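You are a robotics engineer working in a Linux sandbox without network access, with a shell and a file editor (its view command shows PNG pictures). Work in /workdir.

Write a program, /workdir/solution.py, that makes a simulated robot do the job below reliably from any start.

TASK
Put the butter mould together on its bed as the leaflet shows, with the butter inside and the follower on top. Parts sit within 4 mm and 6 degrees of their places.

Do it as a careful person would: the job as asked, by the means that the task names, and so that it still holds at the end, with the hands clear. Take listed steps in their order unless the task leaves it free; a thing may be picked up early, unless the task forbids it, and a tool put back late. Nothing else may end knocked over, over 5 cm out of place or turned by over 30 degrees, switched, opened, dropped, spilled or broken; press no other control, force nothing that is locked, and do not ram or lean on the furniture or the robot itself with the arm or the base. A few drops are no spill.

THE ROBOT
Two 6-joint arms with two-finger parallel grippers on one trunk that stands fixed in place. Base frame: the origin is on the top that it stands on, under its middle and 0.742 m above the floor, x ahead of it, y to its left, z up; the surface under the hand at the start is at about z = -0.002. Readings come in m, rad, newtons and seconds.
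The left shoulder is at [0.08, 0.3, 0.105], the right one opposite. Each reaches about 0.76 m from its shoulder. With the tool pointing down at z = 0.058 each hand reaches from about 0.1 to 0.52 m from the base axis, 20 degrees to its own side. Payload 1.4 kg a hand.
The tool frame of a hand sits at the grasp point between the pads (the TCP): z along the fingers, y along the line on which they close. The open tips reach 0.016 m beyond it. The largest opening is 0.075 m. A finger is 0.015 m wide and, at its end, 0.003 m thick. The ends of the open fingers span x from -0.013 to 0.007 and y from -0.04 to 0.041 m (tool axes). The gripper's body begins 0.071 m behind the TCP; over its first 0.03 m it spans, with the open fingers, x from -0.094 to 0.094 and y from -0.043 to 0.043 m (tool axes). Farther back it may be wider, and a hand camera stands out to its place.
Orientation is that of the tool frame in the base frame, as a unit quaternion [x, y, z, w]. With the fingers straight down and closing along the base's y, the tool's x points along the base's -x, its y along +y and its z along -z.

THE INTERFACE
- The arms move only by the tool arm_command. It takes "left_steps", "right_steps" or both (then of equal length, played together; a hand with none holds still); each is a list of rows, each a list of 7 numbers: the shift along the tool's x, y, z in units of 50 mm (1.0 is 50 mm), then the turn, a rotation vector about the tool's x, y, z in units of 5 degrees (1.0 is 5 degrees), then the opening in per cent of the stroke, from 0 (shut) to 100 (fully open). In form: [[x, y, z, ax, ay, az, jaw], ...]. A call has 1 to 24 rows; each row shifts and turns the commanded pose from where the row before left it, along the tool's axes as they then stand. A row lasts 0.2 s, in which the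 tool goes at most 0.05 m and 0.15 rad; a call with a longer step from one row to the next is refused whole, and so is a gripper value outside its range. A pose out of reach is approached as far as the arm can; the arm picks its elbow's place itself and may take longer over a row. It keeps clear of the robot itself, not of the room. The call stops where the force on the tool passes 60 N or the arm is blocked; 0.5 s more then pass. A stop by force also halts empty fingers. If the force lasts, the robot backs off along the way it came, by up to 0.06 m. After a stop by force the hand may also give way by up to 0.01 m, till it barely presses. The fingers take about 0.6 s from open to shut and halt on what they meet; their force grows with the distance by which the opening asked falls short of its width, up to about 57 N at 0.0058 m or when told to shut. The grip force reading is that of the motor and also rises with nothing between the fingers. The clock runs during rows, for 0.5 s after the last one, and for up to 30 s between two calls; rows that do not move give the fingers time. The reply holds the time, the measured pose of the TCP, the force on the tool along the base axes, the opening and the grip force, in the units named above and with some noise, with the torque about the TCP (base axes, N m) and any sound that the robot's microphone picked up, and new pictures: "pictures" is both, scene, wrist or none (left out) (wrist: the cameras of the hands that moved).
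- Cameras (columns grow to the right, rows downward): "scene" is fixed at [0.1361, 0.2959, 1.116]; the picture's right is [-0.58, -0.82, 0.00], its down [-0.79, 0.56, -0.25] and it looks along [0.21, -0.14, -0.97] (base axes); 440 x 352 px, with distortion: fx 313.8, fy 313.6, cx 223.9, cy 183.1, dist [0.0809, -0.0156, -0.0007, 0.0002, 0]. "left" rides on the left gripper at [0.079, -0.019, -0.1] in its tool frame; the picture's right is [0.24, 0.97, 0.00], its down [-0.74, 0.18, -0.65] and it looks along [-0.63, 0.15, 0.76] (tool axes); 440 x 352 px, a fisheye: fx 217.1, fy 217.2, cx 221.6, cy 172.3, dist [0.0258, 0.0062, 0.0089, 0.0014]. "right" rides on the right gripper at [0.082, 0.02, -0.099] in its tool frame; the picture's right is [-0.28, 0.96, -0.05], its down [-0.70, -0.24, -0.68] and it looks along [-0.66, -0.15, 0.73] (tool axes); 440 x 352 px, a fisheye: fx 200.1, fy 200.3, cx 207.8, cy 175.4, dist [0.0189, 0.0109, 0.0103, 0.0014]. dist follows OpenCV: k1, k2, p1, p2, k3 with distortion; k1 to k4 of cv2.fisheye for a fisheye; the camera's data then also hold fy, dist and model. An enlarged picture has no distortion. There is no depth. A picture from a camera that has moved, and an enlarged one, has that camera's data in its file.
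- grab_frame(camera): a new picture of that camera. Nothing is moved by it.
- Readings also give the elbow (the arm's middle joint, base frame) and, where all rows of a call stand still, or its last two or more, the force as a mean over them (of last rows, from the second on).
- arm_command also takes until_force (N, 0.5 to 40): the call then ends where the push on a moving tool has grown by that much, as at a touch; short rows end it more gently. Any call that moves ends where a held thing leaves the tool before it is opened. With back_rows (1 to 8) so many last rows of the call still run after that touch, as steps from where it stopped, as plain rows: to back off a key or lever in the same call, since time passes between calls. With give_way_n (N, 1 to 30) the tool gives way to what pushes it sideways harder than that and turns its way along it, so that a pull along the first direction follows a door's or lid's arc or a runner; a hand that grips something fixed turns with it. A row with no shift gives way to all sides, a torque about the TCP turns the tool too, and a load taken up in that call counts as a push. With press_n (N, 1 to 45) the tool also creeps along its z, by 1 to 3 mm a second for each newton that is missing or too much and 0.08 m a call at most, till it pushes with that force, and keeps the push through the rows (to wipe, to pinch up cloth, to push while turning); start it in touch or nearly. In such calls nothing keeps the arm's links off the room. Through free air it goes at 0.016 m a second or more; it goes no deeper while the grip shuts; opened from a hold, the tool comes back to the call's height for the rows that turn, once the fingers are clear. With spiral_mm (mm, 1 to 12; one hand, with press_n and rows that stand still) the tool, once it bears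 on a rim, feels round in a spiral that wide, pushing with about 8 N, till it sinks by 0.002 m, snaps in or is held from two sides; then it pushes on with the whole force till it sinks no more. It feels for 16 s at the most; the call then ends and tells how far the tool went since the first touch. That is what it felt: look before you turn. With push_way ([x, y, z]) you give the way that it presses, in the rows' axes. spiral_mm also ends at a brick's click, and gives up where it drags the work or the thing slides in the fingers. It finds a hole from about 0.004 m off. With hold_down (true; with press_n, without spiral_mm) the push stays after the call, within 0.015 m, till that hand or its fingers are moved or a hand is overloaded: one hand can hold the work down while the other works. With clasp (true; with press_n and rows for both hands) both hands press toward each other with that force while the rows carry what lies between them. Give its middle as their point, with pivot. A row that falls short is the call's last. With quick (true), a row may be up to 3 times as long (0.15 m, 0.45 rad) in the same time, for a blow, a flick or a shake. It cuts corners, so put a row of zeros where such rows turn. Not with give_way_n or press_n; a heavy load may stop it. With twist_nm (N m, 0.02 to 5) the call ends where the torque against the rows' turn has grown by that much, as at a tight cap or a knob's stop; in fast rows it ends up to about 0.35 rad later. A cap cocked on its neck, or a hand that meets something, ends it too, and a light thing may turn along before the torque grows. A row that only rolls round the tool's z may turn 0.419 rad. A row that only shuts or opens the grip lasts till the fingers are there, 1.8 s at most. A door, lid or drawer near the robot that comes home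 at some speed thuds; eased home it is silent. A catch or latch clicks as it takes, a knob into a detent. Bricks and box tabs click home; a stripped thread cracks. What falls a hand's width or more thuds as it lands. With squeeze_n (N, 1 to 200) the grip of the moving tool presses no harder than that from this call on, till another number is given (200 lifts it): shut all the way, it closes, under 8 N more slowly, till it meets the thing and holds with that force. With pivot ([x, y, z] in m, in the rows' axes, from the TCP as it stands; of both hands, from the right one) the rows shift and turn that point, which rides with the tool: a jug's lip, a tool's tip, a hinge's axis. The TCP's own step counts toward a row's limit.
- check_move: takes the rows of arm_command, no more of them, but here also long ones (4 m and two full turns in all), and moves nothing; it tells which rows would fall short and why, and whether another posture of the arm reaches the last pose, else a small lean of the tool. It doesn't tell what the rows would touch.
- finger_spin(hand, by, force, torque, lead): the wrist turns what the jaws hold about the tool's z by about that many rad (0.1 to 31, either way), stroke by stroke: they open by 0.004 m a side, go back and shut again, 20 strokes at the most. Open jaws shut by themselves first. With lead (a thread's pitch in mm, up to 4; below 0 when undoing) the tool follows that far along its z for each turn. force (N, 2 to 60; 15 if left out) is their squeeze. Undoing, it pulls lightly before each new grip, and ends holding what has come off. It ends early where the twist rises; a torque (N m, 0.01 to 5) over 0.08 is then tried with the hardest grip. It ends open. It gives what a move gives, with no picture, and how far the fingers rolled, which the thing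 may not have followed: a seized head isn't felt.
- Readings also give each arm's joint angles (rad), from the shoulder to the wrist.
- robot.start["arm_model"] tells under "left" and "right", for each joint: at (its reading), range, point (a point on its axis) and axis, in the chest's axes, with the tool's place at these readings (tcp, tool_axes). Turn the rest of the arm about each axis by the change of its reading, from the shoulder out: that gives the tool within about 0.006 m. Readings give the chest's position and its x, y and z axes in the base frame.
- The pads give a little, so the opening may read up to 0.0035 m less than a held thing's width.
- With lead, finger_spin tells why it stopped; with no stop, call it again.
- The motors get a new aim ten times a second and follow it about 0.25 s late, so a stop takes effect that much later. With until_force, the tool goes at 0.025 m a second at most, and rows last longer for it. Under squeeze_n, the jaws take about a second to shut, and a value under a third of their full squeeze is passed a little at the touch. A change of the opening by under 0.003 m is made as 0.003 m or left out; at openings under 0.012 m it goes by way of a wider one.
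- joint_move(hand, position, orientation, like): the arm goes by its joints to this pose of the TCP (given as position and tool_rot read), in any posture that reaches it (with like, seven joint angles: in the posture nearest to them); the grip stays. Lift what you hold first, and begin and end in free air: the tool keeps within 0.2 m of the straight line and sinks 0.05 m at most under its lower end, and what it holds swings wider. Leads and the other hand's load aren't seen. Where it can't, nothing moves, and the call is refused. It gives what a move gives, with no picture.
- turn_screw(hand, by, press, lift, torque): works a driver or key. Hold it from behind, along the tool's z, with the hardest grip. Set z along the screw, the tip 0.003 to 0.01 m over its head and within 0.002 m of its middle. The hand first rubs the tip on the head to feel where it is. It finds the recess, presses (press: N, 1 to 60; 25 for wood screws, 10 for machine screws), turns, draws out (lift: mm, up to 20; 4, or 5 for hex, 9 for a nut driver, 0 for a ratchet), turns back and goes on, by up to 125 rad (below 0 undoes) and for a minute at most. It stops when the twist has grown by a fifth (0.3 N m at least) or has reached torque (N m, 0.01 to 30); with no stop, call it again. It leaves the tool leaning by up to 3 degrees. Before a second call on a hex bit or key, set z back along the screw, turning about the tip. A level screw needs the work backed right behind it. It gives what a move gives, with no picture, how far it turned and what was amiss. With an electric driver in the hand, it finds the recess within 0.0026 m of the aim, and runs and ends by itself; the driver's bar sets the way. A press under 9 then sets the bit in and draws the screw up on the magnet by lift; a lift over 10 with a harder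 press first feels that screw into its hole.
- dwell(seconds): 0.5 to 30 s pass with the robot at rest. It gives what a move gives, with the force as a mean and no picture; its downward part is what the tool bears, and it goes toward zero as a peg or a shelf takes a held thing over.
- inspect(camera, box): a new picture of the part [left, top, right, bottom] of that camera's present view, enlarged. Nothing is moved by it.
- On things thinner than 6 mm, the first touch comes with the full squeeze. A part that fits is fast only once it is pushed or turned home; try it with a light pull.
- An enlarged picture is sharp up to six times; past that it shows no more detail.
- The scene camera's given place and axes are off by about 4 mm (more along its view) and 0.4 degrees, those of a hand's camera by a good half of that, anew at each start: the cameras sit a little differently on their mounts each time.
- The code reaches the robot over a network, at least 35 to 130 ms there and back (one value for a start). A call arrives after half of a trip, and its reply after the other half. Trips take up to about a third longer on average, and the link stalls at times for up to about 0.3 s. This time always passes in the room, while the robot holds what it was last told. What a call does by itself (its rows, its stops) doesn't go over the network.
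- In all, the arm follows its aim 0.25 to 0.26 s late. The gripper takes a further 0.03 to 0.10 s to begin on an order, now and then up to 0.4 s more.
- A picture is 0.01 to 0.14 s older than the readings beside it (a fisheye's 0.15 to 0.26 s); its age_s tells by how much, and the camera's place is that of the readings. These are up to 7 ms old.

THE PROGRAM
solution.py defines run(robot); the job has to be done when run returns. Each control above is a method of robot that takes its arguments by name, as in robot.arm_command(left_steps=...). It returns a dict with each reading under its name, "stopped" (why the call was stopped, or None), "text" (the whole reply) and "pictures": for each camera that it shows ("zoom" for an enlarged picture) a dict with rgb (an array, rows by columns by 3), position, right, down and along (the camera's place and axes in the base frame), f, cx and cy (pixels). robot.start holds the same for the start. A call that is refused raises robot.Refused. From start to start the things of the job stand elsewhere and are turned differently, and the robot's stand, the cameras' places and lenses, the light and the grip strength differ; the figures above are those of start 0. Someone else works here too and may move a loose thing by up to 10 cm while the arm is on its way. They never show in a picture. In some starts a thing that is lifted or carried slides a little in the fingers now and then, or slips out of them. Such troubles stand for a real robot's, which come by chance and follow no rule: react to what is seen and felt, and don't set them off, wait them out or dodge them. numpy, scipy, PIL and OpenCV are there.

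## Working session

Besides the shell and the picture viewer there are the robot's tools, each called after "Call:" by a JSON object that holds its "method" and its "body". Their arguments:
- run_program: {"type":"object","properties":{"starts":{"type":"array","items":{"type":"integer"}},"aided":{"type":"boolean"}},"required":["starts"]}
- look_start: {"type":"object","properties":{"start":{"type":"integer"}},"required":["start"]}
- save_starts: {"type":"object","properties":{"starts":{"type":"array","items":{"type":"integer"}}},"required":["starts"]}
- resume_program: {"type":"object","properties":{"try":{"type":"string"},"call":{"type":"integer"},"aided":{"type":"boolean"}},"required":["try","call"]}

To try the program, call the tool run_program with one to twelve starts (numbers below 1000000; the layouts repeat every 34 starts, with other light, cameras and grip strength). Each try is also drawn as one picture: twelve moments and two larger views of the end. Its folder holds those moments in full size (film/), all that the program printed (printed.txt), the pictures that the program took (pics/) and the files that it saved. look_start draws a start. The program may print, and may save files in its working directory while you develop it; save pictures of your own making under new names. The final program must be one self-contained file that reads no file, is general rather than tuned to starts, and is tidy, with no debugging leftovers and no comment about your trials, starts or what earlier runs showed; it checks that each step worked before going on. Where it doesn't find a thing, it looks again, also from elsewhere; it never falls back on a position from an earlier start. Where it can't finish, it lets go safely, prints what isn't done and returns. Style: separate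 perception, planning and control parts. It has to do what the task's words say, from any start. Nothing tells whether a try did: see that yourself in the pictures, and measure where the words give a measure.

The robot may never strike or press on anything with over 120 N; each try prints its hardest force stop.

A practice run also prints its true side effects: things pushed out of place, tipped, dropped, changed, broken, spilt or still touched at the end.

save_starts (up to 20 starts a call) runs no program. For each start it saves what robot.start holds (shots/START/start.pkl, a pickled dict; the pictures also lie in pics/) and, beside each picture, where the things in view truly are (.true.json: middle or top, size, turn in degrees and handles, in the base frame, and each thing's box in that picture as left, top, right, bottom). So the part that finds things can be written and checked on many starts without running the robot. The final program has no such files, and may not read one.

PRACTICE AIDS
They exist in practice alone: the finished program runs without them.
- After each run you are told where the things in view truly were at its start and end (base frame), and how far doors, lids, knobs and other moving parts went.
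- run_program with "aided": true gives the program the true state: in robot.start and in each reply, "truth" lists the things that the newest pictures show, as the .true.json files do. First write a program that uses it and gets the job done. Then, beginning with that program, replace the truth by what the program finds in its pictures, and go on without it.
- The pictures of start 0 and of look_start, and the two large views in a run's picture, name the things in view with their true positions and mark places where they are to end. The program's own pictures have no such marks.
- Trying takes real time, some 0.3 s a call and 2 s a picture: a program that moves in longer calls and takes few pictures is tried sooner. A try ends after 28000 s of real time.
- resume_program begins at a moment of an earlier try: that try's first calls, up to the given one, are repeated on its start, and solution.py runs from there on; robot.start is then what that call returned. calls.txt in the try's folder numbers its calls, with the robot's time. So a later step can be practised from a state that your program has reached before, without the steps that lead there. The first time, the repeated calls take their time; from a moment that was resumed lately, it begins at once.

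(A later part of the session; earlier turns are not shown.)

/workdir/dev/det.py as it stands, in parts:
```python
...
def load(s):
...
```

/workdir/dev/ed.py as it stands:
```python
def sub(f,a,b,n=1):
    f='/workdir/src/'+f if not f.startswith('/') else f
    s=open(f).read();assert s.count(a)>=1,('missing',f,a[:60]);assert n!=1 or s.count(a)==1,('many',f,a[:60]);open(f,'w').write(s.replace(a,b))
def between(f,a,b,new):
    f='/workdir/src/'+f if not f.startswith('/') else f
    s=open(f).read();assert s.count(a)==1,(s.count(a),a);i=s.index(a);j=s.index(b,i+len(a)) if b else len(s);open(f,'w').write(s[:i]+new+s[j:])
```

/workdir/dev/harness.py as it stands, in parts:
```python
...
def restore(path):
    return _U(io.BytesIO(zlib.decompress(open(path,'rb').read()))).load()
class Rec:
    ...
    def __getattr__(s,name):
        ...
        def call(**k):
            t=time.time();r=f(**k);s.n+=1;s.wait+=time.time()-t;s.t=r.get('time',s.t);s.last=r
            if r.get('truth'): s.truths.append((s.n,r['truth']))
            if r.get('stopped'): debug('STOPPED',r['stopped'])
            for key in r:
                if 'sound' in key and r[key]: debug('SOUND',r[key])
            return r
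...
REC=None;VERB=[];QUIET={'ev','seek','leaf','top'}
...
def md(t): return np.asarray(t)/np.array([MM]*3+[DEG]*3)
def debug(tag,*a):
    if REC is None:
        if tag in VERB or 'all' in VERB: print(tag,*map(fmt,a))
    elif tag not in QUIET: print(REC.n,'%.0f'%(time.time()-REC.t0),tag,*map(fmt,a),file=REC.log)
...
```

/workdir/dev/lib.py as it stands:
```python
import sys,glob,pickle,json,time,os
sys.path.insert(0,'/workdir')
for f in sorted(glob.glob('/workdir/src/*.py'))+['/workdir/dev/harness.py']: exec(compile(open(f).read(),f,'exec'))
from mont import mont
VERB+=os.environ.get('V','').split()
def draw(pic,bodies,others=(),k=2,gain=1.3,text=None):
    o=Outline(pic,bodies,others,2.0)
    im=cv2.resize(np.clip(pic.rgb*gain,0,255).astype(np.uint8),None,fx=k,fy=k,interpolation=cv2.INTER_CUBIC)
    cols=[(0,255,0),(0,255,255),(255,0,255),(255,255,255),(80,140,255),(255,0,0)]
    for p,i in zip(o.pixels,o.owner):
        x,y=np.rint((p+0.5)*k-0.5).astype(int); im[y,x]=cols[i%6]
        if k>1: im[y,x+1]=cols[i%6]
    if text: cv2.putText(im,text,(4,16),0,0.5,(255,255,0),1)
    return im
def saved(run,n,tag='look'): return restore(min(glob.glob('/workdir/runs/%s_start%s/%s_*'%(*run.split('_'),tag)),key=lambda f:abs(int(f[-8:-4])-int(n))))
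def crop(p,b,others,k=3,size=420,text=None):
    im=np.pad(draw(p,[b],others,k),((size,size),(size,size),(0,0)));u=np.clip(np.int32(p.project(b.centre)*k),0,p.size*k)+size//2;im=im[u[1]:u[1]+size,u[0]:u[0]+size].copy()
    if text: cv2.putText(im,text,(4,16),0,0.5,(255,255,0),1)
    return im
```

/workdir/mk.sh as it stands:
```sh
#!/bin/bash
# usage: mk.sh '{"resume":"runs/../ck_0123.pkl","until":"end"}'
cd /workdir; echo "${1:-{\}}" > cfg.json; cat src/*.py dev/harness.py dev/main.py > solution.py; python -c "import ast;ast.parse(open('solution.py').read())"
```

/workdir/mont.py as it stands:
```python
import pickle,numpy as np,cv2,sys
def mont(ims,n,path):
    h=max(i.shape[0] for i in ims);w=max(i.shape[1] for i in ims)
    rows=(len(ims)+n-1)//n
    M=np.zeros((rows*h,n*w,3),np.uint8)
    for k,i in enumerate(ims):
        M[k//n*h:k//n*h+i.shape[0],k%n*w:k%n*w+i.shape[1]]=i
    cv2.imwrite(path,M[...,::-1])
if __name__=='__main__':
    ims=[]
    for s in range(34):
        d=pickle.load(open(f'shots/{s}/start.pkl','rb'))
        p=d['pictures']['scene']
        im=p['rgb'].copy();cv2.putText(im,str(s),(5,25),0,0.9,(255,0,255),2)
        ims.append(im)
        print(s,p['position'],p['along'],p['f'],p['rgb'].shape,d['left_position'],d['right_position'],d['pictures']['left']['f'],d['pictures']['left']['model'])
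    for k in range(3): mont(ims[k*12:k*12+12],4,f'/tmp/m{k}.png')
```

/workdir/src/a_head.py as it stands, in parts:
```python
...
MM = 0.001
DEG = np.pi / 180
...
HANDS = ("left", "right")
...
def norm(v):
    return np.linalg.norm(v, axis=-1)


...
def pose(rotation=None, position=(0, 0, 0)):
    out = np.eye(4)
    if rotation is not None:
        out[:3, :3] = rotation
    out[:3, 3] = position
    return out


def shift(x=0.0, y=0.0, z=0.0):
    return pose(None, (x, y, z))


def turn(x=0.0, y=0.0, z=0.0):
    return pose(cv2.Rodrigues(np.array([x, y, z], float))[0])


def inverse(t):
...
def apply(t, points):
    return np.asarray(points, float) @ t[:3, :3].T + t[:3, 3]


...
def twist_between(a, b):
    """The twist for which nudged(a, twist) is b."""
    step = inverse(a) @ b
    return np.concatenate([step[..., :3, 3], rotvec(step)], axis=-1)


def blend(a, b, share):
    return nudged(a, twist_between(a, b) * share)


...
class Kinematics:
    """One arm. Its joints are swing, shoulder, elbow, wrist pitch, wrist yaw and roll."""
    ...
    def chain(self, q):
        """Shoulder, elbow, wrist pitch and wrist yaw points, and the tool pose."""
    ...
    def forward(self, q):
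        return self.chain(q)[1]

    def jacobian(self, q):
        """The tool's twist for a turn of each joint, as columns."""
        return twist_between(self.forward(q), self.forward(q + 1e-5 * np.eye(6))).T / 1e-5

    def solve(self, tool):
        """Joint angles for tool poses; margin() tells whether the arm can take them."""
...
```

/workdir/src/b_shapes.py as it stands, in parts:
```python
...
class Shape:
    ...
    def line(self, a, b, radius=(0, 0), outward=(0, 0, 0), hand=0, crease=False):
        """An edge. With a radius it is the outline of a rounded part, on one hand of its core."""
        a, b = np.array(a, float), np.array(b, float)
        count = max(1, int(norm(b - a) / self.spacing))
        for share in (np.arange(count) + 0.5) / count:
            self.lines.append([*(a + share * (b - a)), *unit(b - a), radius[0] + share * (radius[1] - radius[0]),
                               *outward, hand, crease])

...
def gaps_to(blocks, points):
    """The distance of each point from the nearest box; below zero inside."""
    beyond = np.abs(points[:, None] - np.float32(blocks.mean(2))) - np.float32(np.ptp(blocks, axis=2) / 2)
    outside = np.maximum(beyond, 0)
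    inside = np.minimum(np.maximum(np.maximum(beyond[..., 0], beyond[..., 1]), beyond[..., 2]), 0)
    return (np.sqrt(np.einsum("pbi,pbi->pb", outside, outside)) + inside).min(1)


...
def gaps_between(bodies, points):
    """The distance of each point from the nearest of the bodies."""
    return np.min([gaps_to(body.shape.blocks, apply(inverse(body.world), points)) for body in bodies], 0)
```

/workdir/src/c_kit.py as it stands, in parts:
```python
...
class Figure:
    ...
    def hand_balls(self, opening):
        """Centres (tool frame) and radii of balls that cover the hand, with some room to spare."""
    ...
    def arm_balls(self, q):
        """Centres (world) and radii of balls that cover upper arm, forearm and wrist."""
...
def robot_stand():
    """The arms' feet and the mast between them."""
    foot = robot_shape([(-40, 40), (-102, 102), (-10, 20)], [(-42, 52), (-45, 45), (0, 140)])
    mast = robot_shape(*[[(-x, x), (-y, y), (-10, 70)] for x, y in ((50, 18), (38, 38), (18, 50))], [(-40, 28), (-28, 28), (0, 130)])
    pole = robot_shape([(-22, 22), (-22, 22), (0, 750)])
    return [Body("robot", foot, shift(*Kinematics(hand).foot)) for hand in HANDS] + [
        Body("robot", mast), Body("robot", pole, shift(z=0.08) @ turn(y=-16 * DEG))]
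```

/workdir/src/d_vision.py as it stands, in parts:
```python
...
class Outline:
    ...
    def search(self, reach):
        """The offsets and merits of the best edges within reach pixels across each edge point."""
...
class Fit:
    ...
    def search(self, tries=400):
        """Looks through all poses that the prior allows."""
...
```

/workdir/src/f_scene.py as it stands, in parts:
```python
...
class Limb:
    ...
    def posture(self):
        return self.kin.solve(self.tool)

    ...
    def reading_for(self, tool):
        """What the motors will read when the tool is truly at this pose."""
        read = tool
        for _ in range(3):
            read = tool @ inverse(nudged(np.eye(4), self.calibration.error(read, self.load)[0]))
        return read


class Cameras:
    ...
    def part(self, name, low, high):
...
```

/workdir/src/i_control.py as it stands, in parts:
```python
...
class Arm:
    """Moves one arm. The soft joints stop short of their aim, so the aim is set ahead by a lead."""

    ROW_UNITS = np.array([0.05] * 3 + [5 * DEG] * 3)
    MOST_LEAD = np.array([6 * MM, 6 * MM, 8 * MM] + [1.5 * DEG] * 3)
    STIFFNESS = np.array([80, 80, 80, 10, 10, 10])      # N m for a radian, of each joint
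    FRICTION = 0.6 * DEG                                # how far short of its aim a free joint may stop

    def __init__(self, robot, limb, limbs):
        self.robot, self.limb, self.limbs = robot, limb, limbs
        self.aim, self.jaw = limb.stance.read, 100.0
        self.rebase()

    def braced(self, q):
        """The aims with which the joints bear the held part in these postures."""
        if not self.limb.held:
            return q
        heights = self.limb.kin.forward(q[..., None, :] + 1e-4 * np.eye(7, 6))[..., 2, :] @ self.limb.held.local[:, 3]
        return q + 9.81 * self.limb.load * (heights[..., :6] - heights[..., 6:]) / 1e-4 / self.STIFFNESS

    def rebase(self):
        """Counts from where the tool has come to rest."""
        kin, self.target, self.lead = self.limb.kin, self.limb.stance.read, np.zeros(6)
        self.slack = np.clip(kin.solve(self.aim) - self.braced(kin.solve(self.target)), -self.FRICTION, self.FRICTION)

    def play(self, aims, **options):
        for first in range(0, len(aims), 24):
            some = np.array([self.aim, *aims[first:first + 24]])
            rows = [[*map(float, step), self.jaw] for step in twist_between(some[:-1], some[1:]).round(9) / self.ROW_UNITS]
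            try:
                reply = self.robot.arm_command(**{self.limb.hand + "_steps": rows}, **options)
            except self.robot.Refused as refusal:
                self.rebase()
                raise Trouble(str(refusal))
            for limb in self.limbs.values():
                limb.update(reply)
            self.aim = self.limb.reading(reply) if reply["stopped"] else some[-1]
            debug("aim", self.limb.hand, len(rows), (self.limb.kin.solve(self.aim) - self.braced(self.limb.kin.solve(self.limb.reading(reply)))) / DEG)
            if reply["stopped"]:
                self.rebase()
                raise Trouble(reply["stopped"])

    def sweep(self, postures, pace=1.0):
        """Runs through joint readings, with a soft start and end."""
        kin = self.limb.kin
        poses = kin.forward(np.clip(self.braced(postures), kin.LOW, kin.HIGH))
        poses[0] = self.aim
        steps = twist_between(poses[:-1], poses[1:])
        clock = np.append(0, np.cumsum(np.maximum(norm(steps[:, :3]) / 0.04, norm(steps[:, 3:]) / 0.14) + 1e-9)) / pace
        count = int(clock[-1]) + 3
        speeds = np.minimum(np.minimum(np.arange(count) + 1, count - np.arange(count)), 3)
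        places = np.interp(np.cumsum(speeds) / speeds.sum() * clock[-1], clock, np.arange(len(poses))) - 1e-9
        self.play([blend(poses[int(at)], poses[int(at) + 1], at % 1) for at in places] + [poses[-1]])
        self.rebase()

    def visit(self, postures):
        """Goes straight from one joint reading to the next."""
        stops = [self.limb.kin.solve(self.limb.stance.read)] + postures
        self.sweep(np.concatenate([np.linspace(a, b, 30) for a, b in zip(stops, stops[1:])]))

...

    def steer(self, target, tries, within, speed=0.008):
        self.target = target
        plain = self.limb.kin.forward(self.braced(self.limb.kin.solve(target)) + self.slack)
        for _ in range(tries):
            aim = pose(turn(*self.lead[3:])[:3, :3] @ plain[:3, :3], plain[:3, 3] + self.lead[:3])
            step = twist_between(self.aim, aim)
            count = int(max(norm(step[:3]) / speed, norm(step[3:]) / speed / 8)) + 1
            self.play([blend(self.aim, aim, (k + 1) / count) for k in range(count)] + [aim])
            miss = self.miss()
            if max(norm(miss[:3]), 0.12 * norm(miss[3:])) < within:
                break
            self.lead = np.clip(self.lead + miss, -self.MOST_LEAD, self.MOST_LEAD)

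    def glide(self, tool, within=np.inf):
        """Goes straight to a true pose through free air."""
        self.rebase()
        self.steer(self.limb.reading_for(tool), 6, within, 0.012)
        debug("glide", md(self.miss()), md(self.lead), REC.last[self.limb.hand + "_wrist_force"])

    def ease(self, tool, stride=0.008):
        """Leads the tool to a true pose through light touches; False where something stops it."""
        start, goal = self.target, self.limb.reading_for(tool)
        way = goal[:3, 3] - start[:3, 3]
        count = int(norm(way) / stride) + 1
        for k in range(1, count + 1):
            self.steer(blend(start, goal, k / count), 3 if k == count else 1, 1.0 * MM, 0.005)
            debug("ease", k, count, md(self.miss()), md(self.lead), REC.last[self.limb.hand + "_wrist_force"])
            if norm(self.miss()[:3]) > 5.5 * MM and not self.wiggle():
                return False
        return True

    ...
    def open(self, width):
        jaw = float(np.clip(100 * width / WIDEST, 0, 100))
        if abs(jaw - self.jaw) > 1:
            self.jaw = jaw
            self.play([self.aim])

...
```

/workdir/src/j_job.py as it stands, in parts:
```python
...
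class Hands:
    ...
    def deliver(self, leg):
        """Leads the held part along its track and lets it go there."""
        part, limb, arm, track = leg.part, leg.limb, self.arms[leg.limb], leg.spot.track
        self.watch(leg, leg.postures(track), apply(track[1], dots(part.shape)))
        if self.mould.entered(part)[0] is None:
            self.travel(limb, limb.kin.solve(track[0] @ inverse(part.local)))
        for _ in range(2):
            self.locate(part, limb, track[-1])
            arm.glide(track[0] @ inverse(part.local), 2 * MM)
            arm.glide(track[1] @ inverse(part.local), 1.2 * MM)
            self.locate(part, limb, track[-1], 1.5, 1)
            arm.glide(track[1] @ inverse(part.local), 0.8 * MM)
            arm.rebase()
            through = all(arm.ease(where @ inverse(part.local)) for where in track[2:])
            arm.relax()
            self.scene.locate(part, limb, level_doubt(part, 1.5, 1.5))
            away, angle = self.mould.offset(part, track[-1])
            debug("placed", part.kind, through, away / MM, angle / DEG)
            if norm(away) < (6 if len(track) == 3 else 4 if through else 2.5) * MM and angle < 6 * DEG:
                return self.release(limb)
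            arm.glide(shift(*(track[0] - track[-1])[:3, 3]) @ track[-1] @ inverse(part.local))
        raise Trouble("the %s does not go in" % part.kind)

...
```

```bash
cd /workdir && cat > /tmp/f.py <<'EOF'
exec(open('/workdir/dev/lib.py').read())
for f in sorted(glob.glob('runs/021_start*/fric.pkl')):
  for hand in HANDS:
    D=[d for d in pickle.load(open(f,'rb')) if d[0]==hand];kin=Kinematics(hand)
    q0,a,q1=(np.array([d[k] for d in D]) for k in (1,2,3));W=np.array([list(d[5])+list(d[6]) for d in D])
    Jc=kin.jacobian(q1.mean(0));R=kin.forward(q1.mean(0))[:3,:3]
    tau=np.hstack([W[:,:3]@R,W[:,3:]@R])@Jc;e=-tau/Arm.STIFFNESS/DEG;y=(a-q1)/DEG
    print(f[14:17],hand,'corr',np.array([np.corrcoef(e[:,j],y[:,j])[0,1] for j in range(6)]),'sd',e.std(0),y.std(0),'W',W.std(0))
EOF
python /tmp/f.py; sed -n '696,700p;1047,1050p' runs/020_start342/calls.txt
```

```text
340 left corr [ 0.34 -0.14  0.31  0.17 -0.21  0.13] sd [0.12 0.12 0.14 0.85 0.48 0.19] [0.2  0.27 0.31 0.23 0.23 0.22] W [0.62 0.5  0.55 0.02 0.02 0.02]
340 right corr [ 0.22  0.16  0.26 -0.1   0.11  0.07] sd [0.15 0.21 0.26 1.52 0.43 0.19] [0.17 0.41 0.42 0.28 0.25 0.19] W [1.01 0.54 0.69 0.02 0.02 0.02]
342 left corr [0.05 0.08 0.29 0.02 0.19 0.03] sd [0.12 0.12 0.16 1.   0.5  0.19] [0.18 0.28 0.25 0.18 0.23 0.2 ] W [0.71 0.53 0.54 0.02 0.02 0.02]
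342 right corr [ 0.11  0.03  0.24 -0.02  0.06  0.21] sd [0.19 0.2  0.24 1.38 0.53 0.19] [0.16 0.42 0.36 0.28 0.26 0.24] W [0.91 0.59 0.64 0.02 0.02 0.02]
346 left corr [ 0.18 -0.07  0.1   0.04 -0.16 -0.07] sd [0.12 0.12 0.17 0.98 0.48 0.18] [0.2  0.33 0.37 0.24 0.23 0.23] W [0.73 0.5  0.57 0.02 0.02 0.02]
346 right corr [ 0.2   0.02  0.13 -0.03  0.09  0.19] sd [0.16 0.19 0.22 1.34 0.46 0.18] [0.16 0.45 0.5  0.36 0.23 0.24] W [0.9  0.51 0.61 0.02 0.02 0.02]
696 702.8 s arm_command
697 703.8 s arm_command
698 704.8 s arm_command
699 705.8 s arm_command
700 707.1 s arm_command
1047 1044.6 s inspect
1048 1045.9 s arm_command
1049 1046.7 s arm_command
1050 1047.7 s arm_command
```

```bash
cd /workdir && cat > /tmp/e.py <<'EOF'
exec(open('/workdir/dev/ed.py').read())
sub('i_control.py','''    FRICTION = 0.6 * DEG                                # how far short of its aim a free joint may stop
''','''    FRICTION = np.array([0.2, 0.42, 0.33, 0.22, 0.25, 0.21]) * DEG      # how far short of its aim a joint stops
''')
between('i_control.py','    def rebase(self):','    def play(','''    def rebase(self):
        """Counts from where the tool has come to rest."""
        self.target, self.lead = self.limb.stance.read, np.zeros(6)

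    def aim_for(self, q, coming_from):
        """The aim with which the free arm comes to rest in a posture."""
        return self.limb.kin.forward(self.braced(q) + self.FRICTION * np.tanh((q - coming_from) / (0.15 * DEG)))

''')
sub('i_control.py','''        self.play([blend(poses[int(at)], poses[int(at) + 1], at % 1) for at in places] + [poses[-1]])
        self.rebase()
''','''        aims = [blend(poses[int(at)], poses[int(at) + 1], at % 1) for at in places]
        self.play(aims + aims[-1:])
        self.rebase()
        if norm(twist_between(self.target, self.aim)[:3]) < 0.012:
            self.aim = blend(self.aim, self.aim_for(kin.solve(self.target), kin.solve(self.target @ inverse(aims[-1]) @ aims[-3])), 0.5)
''')
between('i_control.py','    def steer(self','    def ease(','''    def steer(self, target, tries, within, speed=0.008):
        self.target = target
        for _ in range(tries):
            plain = self.aim_for(*self.limb.kin.solve(np.array([target, self.limb.stance.read])))
            aim = pose(turn(*self.lead[3:])[:3, :3] @ plain[:3, :3], plain[:3, 3] + self.lead[:3])
            step = twist_between(self.aim, aim)
            count = int(max(norm(step[:3]) / speed, norm(step[3:]) / speed / 8)) + 1
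            self.play([blend(self.aim, aim, (k + 1) / count) for k in range(count)] + [aim])
            miss = self.miss()
            size = max(norm(miss[:3]), 0.12 * norm(miss[3:]))
            self.lead = np.clip(self.lead + miss * np.clip(size / (3.5 * MM), 0.35, 1), -self.MOST_LEAD, self.MOST_LEAD)
            debug("steer", md(miss), md(self.lead))
            if size < within:
                break

    def glide(self, tool, within=np.inf):
        """Goes straight to a true pose through free air."""
        self.steer(self.limb.reading_for(tool), 5, within, 0.012)
        debug("glide", md(self.miss()), md(self.lead), REC.last[self.limb.hand + "_wrist_force"])

''')
sub('j_job.py','''            arm.glide(track[1] @ inverse(part.local), 0.8 * MM)
            arm.rebase()
''','''            arm.glide(track[1] @ inverse(part.local), 1.0 * MM)
''')
sub('/workdir/dev/harness.py','''            if r.get('stopped'): debug('STOPPED',r['stopped'])''','''            if r.get('stopped'): debug('STOPPED',r['stopped'])
            if name=='arm_command' and any(w in r['text'] for w in ('short','reach','clear')): debug('TEXT',r['text'][:400].replace('\\n',' | '))''')
EOF
python /tmp/e.py; cat > dev/h_chk.py <<'EOF'
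H=job.hands;out=[];rng=np.random.default_rng(1);stand=robot_stand()
for hand in HANDS:
    limb=H.limbs[hand];arm=H.arms[limb];kin=limb.kin;fig=limb.figure
    q=rng.uniform(kin.LOW+.06,kin.HIGH-.06,(400000,6));T=kin.forward(q);r=norm((T[:,:3,3]-kin.foot)[:,:2])
    ok=(T[:,2,3]>0)&(T[:,2,3]<0.12)&(T[:,2,2]<-0.3)&(abs(q[:,0])<1.9)&(T[:,0,3]>0)&((r<0.22)|(norm(T[:,:2,3])<0.2)|(rng.random(len(q))<0.05))
    hb=fig.hand_balls(0.04);n=0
    for qq,TT in zip(q[ok],T[ok]):
        c,rad=fig.arm_balls(qq);h=apply(TT,hb[:,:3])
        g1=(gaps_between(stand,np.vstack([c[1:],h]))-np.append(rad[1:],hb[:,3])).min()
        own=(cdist(h,c[:6])-hb[:,3:]-rad[:6]).min()
        if g1<-0.005 or own<-0.015 or (h[:,2]-hb[:,3]).min()<-0.01: continue
        P=kin.forward(np.linspace(kin.solve(arm.aim),qq,9))
        rows=[[*map(float,s),100.] for s in twist_between(P[:-1],P[1:])/arm.ROW_UNITS]
        try: rep=REC.check_move(**{hand+'_steps':rows})
        except REC.Refused as e: rep={'text':'REFUSED '+str(e)}
        out.append((hand,qq,g1,own,{k:v for k,v in rep.items() if k not in('truth','pictures')}));n+=1
        if n>=250: break
pickle.dump(out,open('chk.pkl','wb'))
EOF
./mk.sh '{"hook":"h_chk.py","nosurvey":1,"steps":0}'
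```

```text
(no output)
```

Call:
{"method": "run_program", "body": {"starts": [342], "aided": true}}

```text
start 342: the program ran to its end; ended at 53 s after 500 calls; force stops 0; side effects: none; picture: runs/023_start342/film.png
truly, at the start (base frame, m): long mould side middle [0.378, -0.191, 0.037], turned 174.0 degrees; short mould end middle [0.444, -0.131, 0.033], turned 171.0 degrees; tie bar middle [0.403, 0.258, 0.009], turned -137.0 degrees; brass pin middle [0.255, 0.202, 0.004], turned 169.0 degrees; long mould side middle [0.372, -0.244, 0.037], turned 174.0 degrees; short mould end middle [0.327, -0.118, 0.033], turned 172.0 degrees; tie bar middle [0.148, -0.039, 0.009], turned 179.0 degrees; brass pin middle [0.1, 0.003, 0.004], turned -3.0 degrees; butter pat middle [0.679, -0.047, 0.025], turned -175.0 degrees; knobbed follower middle [0.642, 0.185, 0.025], turned -9.0 degrees; board holder middle [0.379, -0.184, 0.006], turned 174.0 degrees; pin holder middle [0.209, 0.082, 0.02], turned 155.0 degrees; marble slab middle [0.696, 0.046, 0.0], turned 144.0 degrees; butter mould leaflet middle [0.821, -0.248, 0.127], turned -176.0 degrees
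truly, at the end (base frame, m): long mould side middle [0.378, -0.191, 0.037], turned 174.0 degrees; short mould end middle [0.444, -0.131, 0.033], turned 171.0 degrees; tie bar middle [0.403, 0.258, 0.009], turned -137.0 degrees; brass pin middle [0.255, 0.202, 0.004], turned 169.0 degrees; long mould side middle [0.372, -0.244, 0.037], turned 174.0 degrees; short mould end middle [0.327, -0.118, 0.033], turned 172.0 degrees; tie bar middle [0.148, -0.039, 0.009], turned 179.0 degrees; brass pin middle [0.1, 0.003, 0.004], turned -3.0 degrees; butter pat middle [0.679, -0.047, 0.025], turned -175.0 degrees; knobbed follower middle [0.642, 0.185, 0.025], turned -9.0 degrees; board holder middle [0.379, -0.184, 0.006], turned 174.0 degrees; pin holder middle [0.209, 0.082, 0.02], turned 155.0 degrees; marble slab middle [0.696, 0.046, 0.0], turned 144.0 degrees; butter mould leaflet middle [0.821, -0.248, 0.127], turned -176.0 degrees
Not in place: side, end, bar, pin, butter, follower.
```

```bash
cd /workdir && python - <<'EOF'
import pickle,re,collections
D=pickle.load(open('runs/023_start342/chk.pkl','rb'));print(len(D),D[0][4])
C=collections.Counter(re.sub(r'[-\d.]+','N',d[4]['text'])[:420] for d in D)
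for k,v in C.most_common(12): print(v,k)
EOF
```

```text
500 {'stopped': None, 'text': 'every row is in reach', 'every row is in reach': ''}
415 every row is in reach
29 right hand would fall short: row N (row N: the arm would meet the robot's body; short by N m and N rad; no clear posture reaches the last pose from here; it does with the tool turned by [N, N, N] rad about the base axes)
28 left hand would fall short: row N (row N: the arm would meet the robot's body; short by N m and N rad; no clear posture reaches the last pose from here; it does with the tool turned by [N, N, N] rad about the base axes)
8 right hand would fall short: row N (row N: the arm would meet the robot's body; short by N m and N rad; no clear posture reaches the last pose from here)
4 left hand would fall short: row N, N (row N: the arm would meet the robot's body; short by N m and N rad; no clear posture reaches the last pose from here; it does with the tool turned by [N, N, N] rad about the base axes)
4 left hand would fall short: row N (row N: the arm would meet the robot's body; short by N m and N rad; no clear posture reaches the last pose from here)
3 right hand would fall short: row N, N (row N: the arm would meet the robot's body; short by N m and N rad; no clear posture reaches the last pose from here)
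2 left hand would fall short: row N, N (row N: the arm would meet the robot's body; short by N m and N rad; no clear posture reaches the last pose from here)
2 left hand would fall short: row N, N (row N: the arm would meet the robot's body; short by N m and N rad; another posture of the arm reaches the last pose)
1 left hand would fall short: row N, N, N, N, N (row N: the arm can't take that pose from this posture; short by N m and N rad; another posture of the arm reaches the last pose)
1 left hand would fall short: row N, N (row N: the arm would meet the other arm; short by N m and N rad; no clear posture reaches the last pose from here)
1 right hand would fall short: row N, N (row N: the arm would meet the other arm; short by N m and N rad; another posture of the arm reaches the last pose)
```

```bash
cd /workdir && cat > /tmp/f.py <<'EOF'
exec(open('/workdir/dev/lib.py').read())
import re
D=pickle.load(open('runs/023_start342/chk.pkl','rb'));stand=robot_stand();R=[]
for hand,q,g1,own,rep in D:
    kin=Kinematics(hand);T=kin.forward(q);t=rep['text']
    if 'other arm' in t or "can't take" in t: continue
    m=re.search(r'short by ([\d.]+)',t);R.append((hand,q,g1,own,float(m.group(1)) if m else 0,T,norm((T[:3,3]-kin.foot)[:2])))
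im=np.full((700,1400,3),255,np.uint8)
for hand,q,g1,own,s,T,r in R:
    c=(0,0,255) if s else (0,160,0)
    cv2.circle(im,(int(100+g1*6000),int(600-own*3000)),3+int(s*100),c,1)
    cv2.circle(im,(int(1050+T[1,3]*700),int(600-T[0,3]*700)),2+int(s*100),c,1)
for k in range(0,10): cv2.line(im,(100+60*k,0),(100+60*k,700),(200,200,200));cv2.line(im,(0,600-60*k),(700,600-60*k),(200,200,200))
cv2.imwrite('/tmp/a.png',im)
for hand,q,g1,own,s,T,r in sorted([r for r in R if r[4]],key=lambda r:-min(r[2],r[3]))[:14]: print(hand[0],q,'g %.0f own %.0f short %.0f r %.0f'%(g1/MM,own/MM,s/MM,r/MM),T[:3,3]/MM)
EOF
python /tmp/f.py
```

```text
l [ 1.51 -0.48  2.44  1.26 -0.02 -1.39] g 28 own 52 short 15 r 128 [106.78 419.49  62.78]
l [ 1.5  -0.82  2.81  0.75  0.52 -1.67] g 23 own 46 short 17 r 197 [190.49 448.11  60.75]
l [-1.47 -0.4   2.59  1.04 -0.64 -1.97] g 22 own 65 short 8 r 165 [140.52 156.47  23.52]
l [ 0.64 -0.1   2.69  0.99 -1.18  1.27] g 20 own 49 short 21 r 208 [ 54.92 507.83 106.89]
l [-0.85 -0.28  2.48  0.9   1.26  0.59] g 19 own 38 short 4 r 212 [ 44.18  88.67 112.48]
r [ 0.94 -0.73  2.73  0.89 -0.67 -1.39] g 19 own 49 short 27 r 158 [  88.07 -144.42   29.15]
l [ 0.43 -1.3   2.89  0.43  0.25 -0.17] g 16 own 55 short 5 r 209 [264.85 341.75  90.2 ]
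l [ 0.92 -0.19  2.55  1.34 -0.86 -1.75] g 14 own 40 short 14 r 124 [ 28.31 419.71  45.04]
l [-0.01 -0.26  2.44  1.37  0.24  1.66] g 13 own 37 short 14 r 93 [152.56 303.09  41.15]
l [-1.15 -1.04  2.78  0.79  0.19 -0.58] g 12 own 48 short 4 r 158 [ 71.4  142.1   46.13]
r [ 1.87 -0.43  2.51  1.26  0.12  1.99] g 12 own 35 short 13 r 124 [   4.1  -189.38   34.84]
r [-0.77  0.3   2.59  1.3  -0.84  0.24] g 12 own 24 short 11 r 138 [ 181.99 -236.47   83.86]
r [ 0.79 -0.44  2.81  0.73 -0.95  1.15] g 10 own 48 short 24 r 193 [  24.92 -110.52   71.95]
l [-1.72 -0.73  2.78  0.81 -0.7  -1.28] g 10 own 46 short 10 r 158 [112.85 150.77  18.06]
```

View /tmp/a.png

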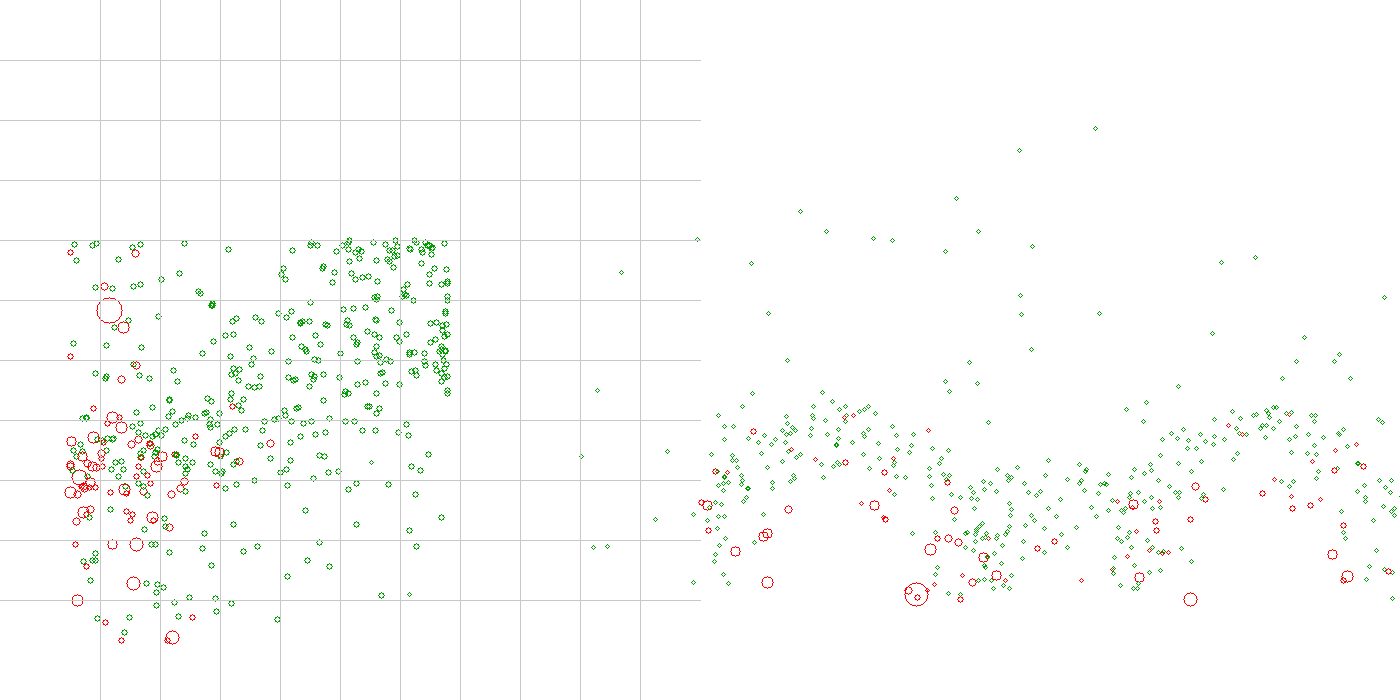

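```bash
cd /workdir && cat > /tmp/f.py <<'EOF'
exec(open('/workdir/dev/lib.py').read())
import re
job=restore(sorted(glob.glob('runs/020_start342/ck_*'))[0]);L=job.hands.limbs
D=pickle.load(open('runs/023_start342/chk.pkl','rb'));stand=robot_stand();X=[];Y=[];Q=[]
for hand,q,g1,own,rep in D:
    fig=L[hand].figure;kin=fig.kin;T=kin.forward(q);t=rep['text']
    if 'other arm' in t or "can't take" in t: continue
    hb=fig.hand_balls(0.075);h=apply(T,hb[:,:3]);n=len(hb)
    G=dict(fing=slice(0,n-15),palm=slice(n-15,n-6),mot=slice(n-6,n-3),cam=slice(n-3,n));f={}
    own=stand[HANDS.index(hand)];c,rad=fig.arm_balls(q)
    for k,s in G.items():
        f[k+'_plate']=(gaps_to(own.shape.blocks[:1],h[s]-kin.foot)-hb[s,3]).min()
        f[k+'_col']=(gaps_to(own.shape.blocks[1:],h[s]-kin.foot)-hb[s,3]).min()
        f[k+'_mast']=(gaps_between(stand[2:],h[s])-hb[s,3]).min()
        f[k+'_arm']=(cdist(h[s],c[:6])-hb[s,3:]-rad[:6]).min()
        f[k+'_sh']=(norm(h[s]-kin.chain(q)[0][0])-hb[s,3]).min()-0.05
    f['wrist_mast']=(gaps_between(stand[2:],c[3:])-rad[3:]).min();f['wrist_sh']=(norm(c[7:]-kin.chain(q)[0][0])-rad[7:]).min()-.05
    X.append(list(f.values()));Y.append('short' in t);Q.append(q)
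X=np.array(X)/MM;Y=np.array(Y);K=list(f);left=np.ones(len(Y),bool)
for it in range(8):
    best=max((( (Y&left&(X[:,j]<=t)).sum()-0.5*(~Y&left&(X[:,j]<=t)).sum(),j,t) for j in range(len(K)) for t in X[Y,j]))
    _,j,t=best;m=left&(X[:,j]<=t);print(K[j],'%.0f'%t,(Y&m).sum(),(~Y&m).sum());left&=~m
    if best[0]<=0: break
print((Y&left).sum(),left.sum())
EOF
python /tmp/f.py
```

```text
mot_arm 52 44 31
fing_plate 20 10 5
cam_sh -12 6 1
fing_mast -1 7 5
cam_arm -11 2 0
fing_sh -8 2 0
cam_plate 15 4 5
cam_col -0 2 3
5 370
```

```bash
cd /workdir && cat >> /tmp/f.py <<'EOF'
Q=np.array(Q);kin=Kinematics('left');T=kin.forward(Q);T[:,:3,3]-=kin.foot;sh=kin.chain(Q)[0][:,0]-kin.foot
use=(X[:,[K.index(k) for k in K if 'mast' in k]].min(1)>15)
from scipy.optimize import differential_evolution as de
left=use.copy()
for it in range(4):
    def g(p):
        c=T[:,:3,:3]@(p[:3]*MM)+T[:,:3,3];d=c.copy();d[:,2]=np.maximum(c[:,2]-p[3]*MM,0);d[:,1]=np.maximum(abs(d[:,1])-p[5]*MM,0);return norm(d)/MM-p[4]
    def loss(p):
        s=1/(1+np.exp(np.clip(g(p)/2,-30,30)));return -(s*left*np.where(Y,1,-1.5)).sum()
    r=de(loss,[(-100,100),(-60,60),(-200,20),(0,200),(40,220),(0,100)],seed=it,maxiter=150,popsize=20,tol=1e-4)
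    m=left&(g(r.x)<0);print(r.x.round(),(m&Y).sum(),(m&~Y).sum());left&=~m
print((Y&left).sum(),(Y&~use).sum(),(~use).sum())
EOF
python /tmp/f.py | tail -5
```

```text
[-27.   6. -37.  58. 121.  33.] 35 4
[-74. -44. -84.  66.  56.  76.] 7 0
[  98.   13. -128.   33.   61.   45.] 12 1
[ -53.   60. -107.   85.   62.   22.] 3 0
16 9 42
```

```bash
cd /workdir && cat > dev/h_short.py <<'EOF'
H=job.hands;limb=H.limbs['left'];arm=H.arms[limb];kin=limb.kin
def show(t): debug('X',t,md(twist_between(arm.aim,limb.stance.read)),{k:v for k,v in REC.last.items() if not k.startswith(('left_','right_','chest','truth','pict','text'))},REC.last['text'][:300].replace('\n','|'))
arm.visit([(0,0.6,0.5,1.0,0,0)]);show('a')
for d in (2,4,10,30):
    T=arm.aim
    arm.play([shift(x=0.001*k*d/3)@T for k in (1,2,3,3)]);show(d)
    arm.play([shift(x=0.001*k*d/3)@T for k in (2,1,0,0)]);show('back')
arm.aim=limb.stance.read
arm.visit([(0,0.3,1.4,1.5,0,0)]);show('b')
for d in (2,3,6):
    T=arm.aim
    arm.play([T@turn(y=DEG*k*d/3) for k in (1,2,3,3)]);show(d)
    arm.play([T@turn(y=DEG*k*d/3) for k in (2,1,0,0)]);show('back')
EOF
./mk.sh '{"hook":"h_short.py","nosurvey":1,"steps":0}'
```

```text
(no output)
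```

Call:
{"method": "run_program", "body": {"starts": [342], "aided": true}}

```text
start 342: the program ran to its end; ended at 25 s after 16 calls; force stops 0; side effects: none; picture: runs/024_start342/film.png
truly, at the start (base frame, m): long mould side middle [0.378, -0.191, 0.037], turned 174.0 degrees; short mould end middle [0.444, -0.131, 0.033], turned 171.0 degrees; tie bar middle [0.403, 0.258, 0.009], turned -137.0 degrees; brass pin middle [0.255, 0.202, 0.004], turned 169.0 degrees; long mould side middle [0.372, -0.244, 0.037], turned 174.0 degrees; short mould end middle [0.327, -0.118, 0.033], turned 172.0 degrees; tie bar middle [0.148, -0.039, 0.009], turned 179.0 degrees; brass pin middle [0.1, 0.003, 0.004], turned -3.0 degrees; butter pat middle [0.679, -0.047, 0.025], turned -175.0 degrees; knobbed follower middle [0.642, 0.185, 0.025], turned -9.0 degrees; board holder middle [0.379, -0.184, 0.006], turned 174.0 degrees; pin holder middle [0.209, 0.082, 0.02], turned 155.0 degrees; marble slab middle [0.696, 0.046, 0.0], turned 144.0 degrees; butter mould leaflet middle [0.821, -0.248, 0.127], turned -176.0 degrees
truly, at the end (base frame, m): long mould side middle [0.378, -0.191, 0.037], turned 174.0 degrees; short mould end middle [0.444, -0.131, 0.033], turned 171.0 degrees; tie bar middle [0.403, 0.258, 0.009], turned -137.0 degrees; brass pin middle [0.255, 0.202, 0.004], turned 169.0 degrees; long mould side middle [0.372, -0.244, 0.037], turned 174.0 degrees; short mould end middle [0.327, -0.118, 0.033], turned 172.0 degrees; tie bar middle [0.148, -0.039, 0.009], turned 179.0 degrees; brass pin middle [0.1, 0.003, 0.004], turned -3.0 degrees; butter pat middle [0.679, -0.047, 0.025], turned -175.0 degrees; knobbed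 follower middle [0.642, 0.185, 0.025], turned -9.0 degrees; board holder middle [0.379, -0.184, 0.006], turned 174.0 degrees; pin holder middle [0.209, 0.082, 0.02], turned 155.0 degrees; butter mould leaflet middle [0.821, -0.248, 0.127], turned -176.0 degrees
Not in place: side, end, bar, pin, butter, follower.
```

```bash
cd /workdir && grep " X " runs/024_start342/log.txt | sed 's/time: .*//' | cut -c1-420
```

```text
1 2 X a [0.59 -1.27 -0.66 0.09 0.16 0.02] {'stopped': None, 'time': 2.9, "left joints allow a turn about the tool's z of": [2.094, -2.094]} 
2 3 X 2 [-1.97 -1.16 -3.43 0.09 -0.51 0.02] {'stopped': None, 'time': 4.3, "left joints allow a turn about the tool's z of": [2.094, -2.094]} 
3 4 X back [0.04 -1.57 0.07 0.09 0.06 0.02] {'stopped': None, 'time': 5.8, "left joints allow a turn about the tool's z of": [2.094, -2.094]} 
4 6 X 4 [-1.70 -1.66 -4.66 0.15 -0.45 0.12] {'stopped': None, 'time': 7.2, "left joints allow a turn about the tool's z of": [2.094, -2.094]} 
5 7 X back [1.29 -1.77 0.91 0.15 0.16 0.12] {'stopped': None, 'time': 8.6, "left joints allow a turn about the tool's z of": [2.094, -2.094]} 
6 8 X 10 [-0.64 -0.06 -4.50 -0.01 -0.61 0.08] {'stopped': None, 'time': 10.0, "left joints allow a turn about the tool's z of": [2.094, -2.094]} 
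7 9 X back [6.58 -1.58 1.58 0.09 0.67 0.02] {'stopped': None, 'time': 11.4, "left joints allow a turn about the tool's z of": [2.094, -2.094]} 
8 10 X 30 [10.24 -0.47 -20.50 -0.01 -0.45 0.08] {'stopped': None, 'time': 12.4, 'left hand out of reach, approached as far as the arm can': "row 2 (row 2: the arm can't take that pose from this posture; short by 0.009 m and 0.0 rad)", "left joints allow a turn about the tool's z of": [0.349, -0.349]} 
9 11 X back [24.12 -1.09 -8.78 0.09 1.91 0.02] {'stopped': None, 'time': 13.8, "left joints allow a turn about the tool's z of": [2.094, -2.094]} 
10 13 X b [-3.77 0.19 -3.34 0.07 -1.22 0.06] {'stopped': None, 'time': 16.6, "left joints allow a turn about the tool's z of": [2.094, -2.094]} 
11 14 X 2 [-0.04 -0.21 -3.50 0.07 -1.28 0.06] {'stopped': None, 'time': 18.1, "left joints allow a turn about the tool's z of": [2.094, -2.094]} 
12 15 X back [-1.87 -0.21 -3.37 -0.04 -0.42 -0.05] {'stopped': None, 'time': 19.5, "left joints allow a turn about the tool's z of": [2.094, -2.094]} 
13 16 X 3 [-0.11 -0.51 -3.21 -0.04 -2.16 0.06] {'stopped': None, 'time': 20.9, "left joints allow a turn about the tool's z of": [2.094, -2.094]} 
14 17 X back [-0.70 -0.31 -2.62 0.07 -1.80 -0.05] {'stopped': None, 'time': 22.3, "left joints allow a turn about the tool's z of": [2.094, -2.094]} 
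15 18 X 6 [0.57 -0.11 -1.12 -0.15 -4.82 -0.07] {'stopped': None, 'time': 23.7, "left joints allow a turn about the tool's z of": [2.094, -2.094]} 
16 19 X back [-0.72 -0.01 0.58 -0.04 -3.97 0.06] {'stopped': None, 'time': 25.1, "left joints allow a turn about the tool's z of": [2.094, -2.094]} 
```

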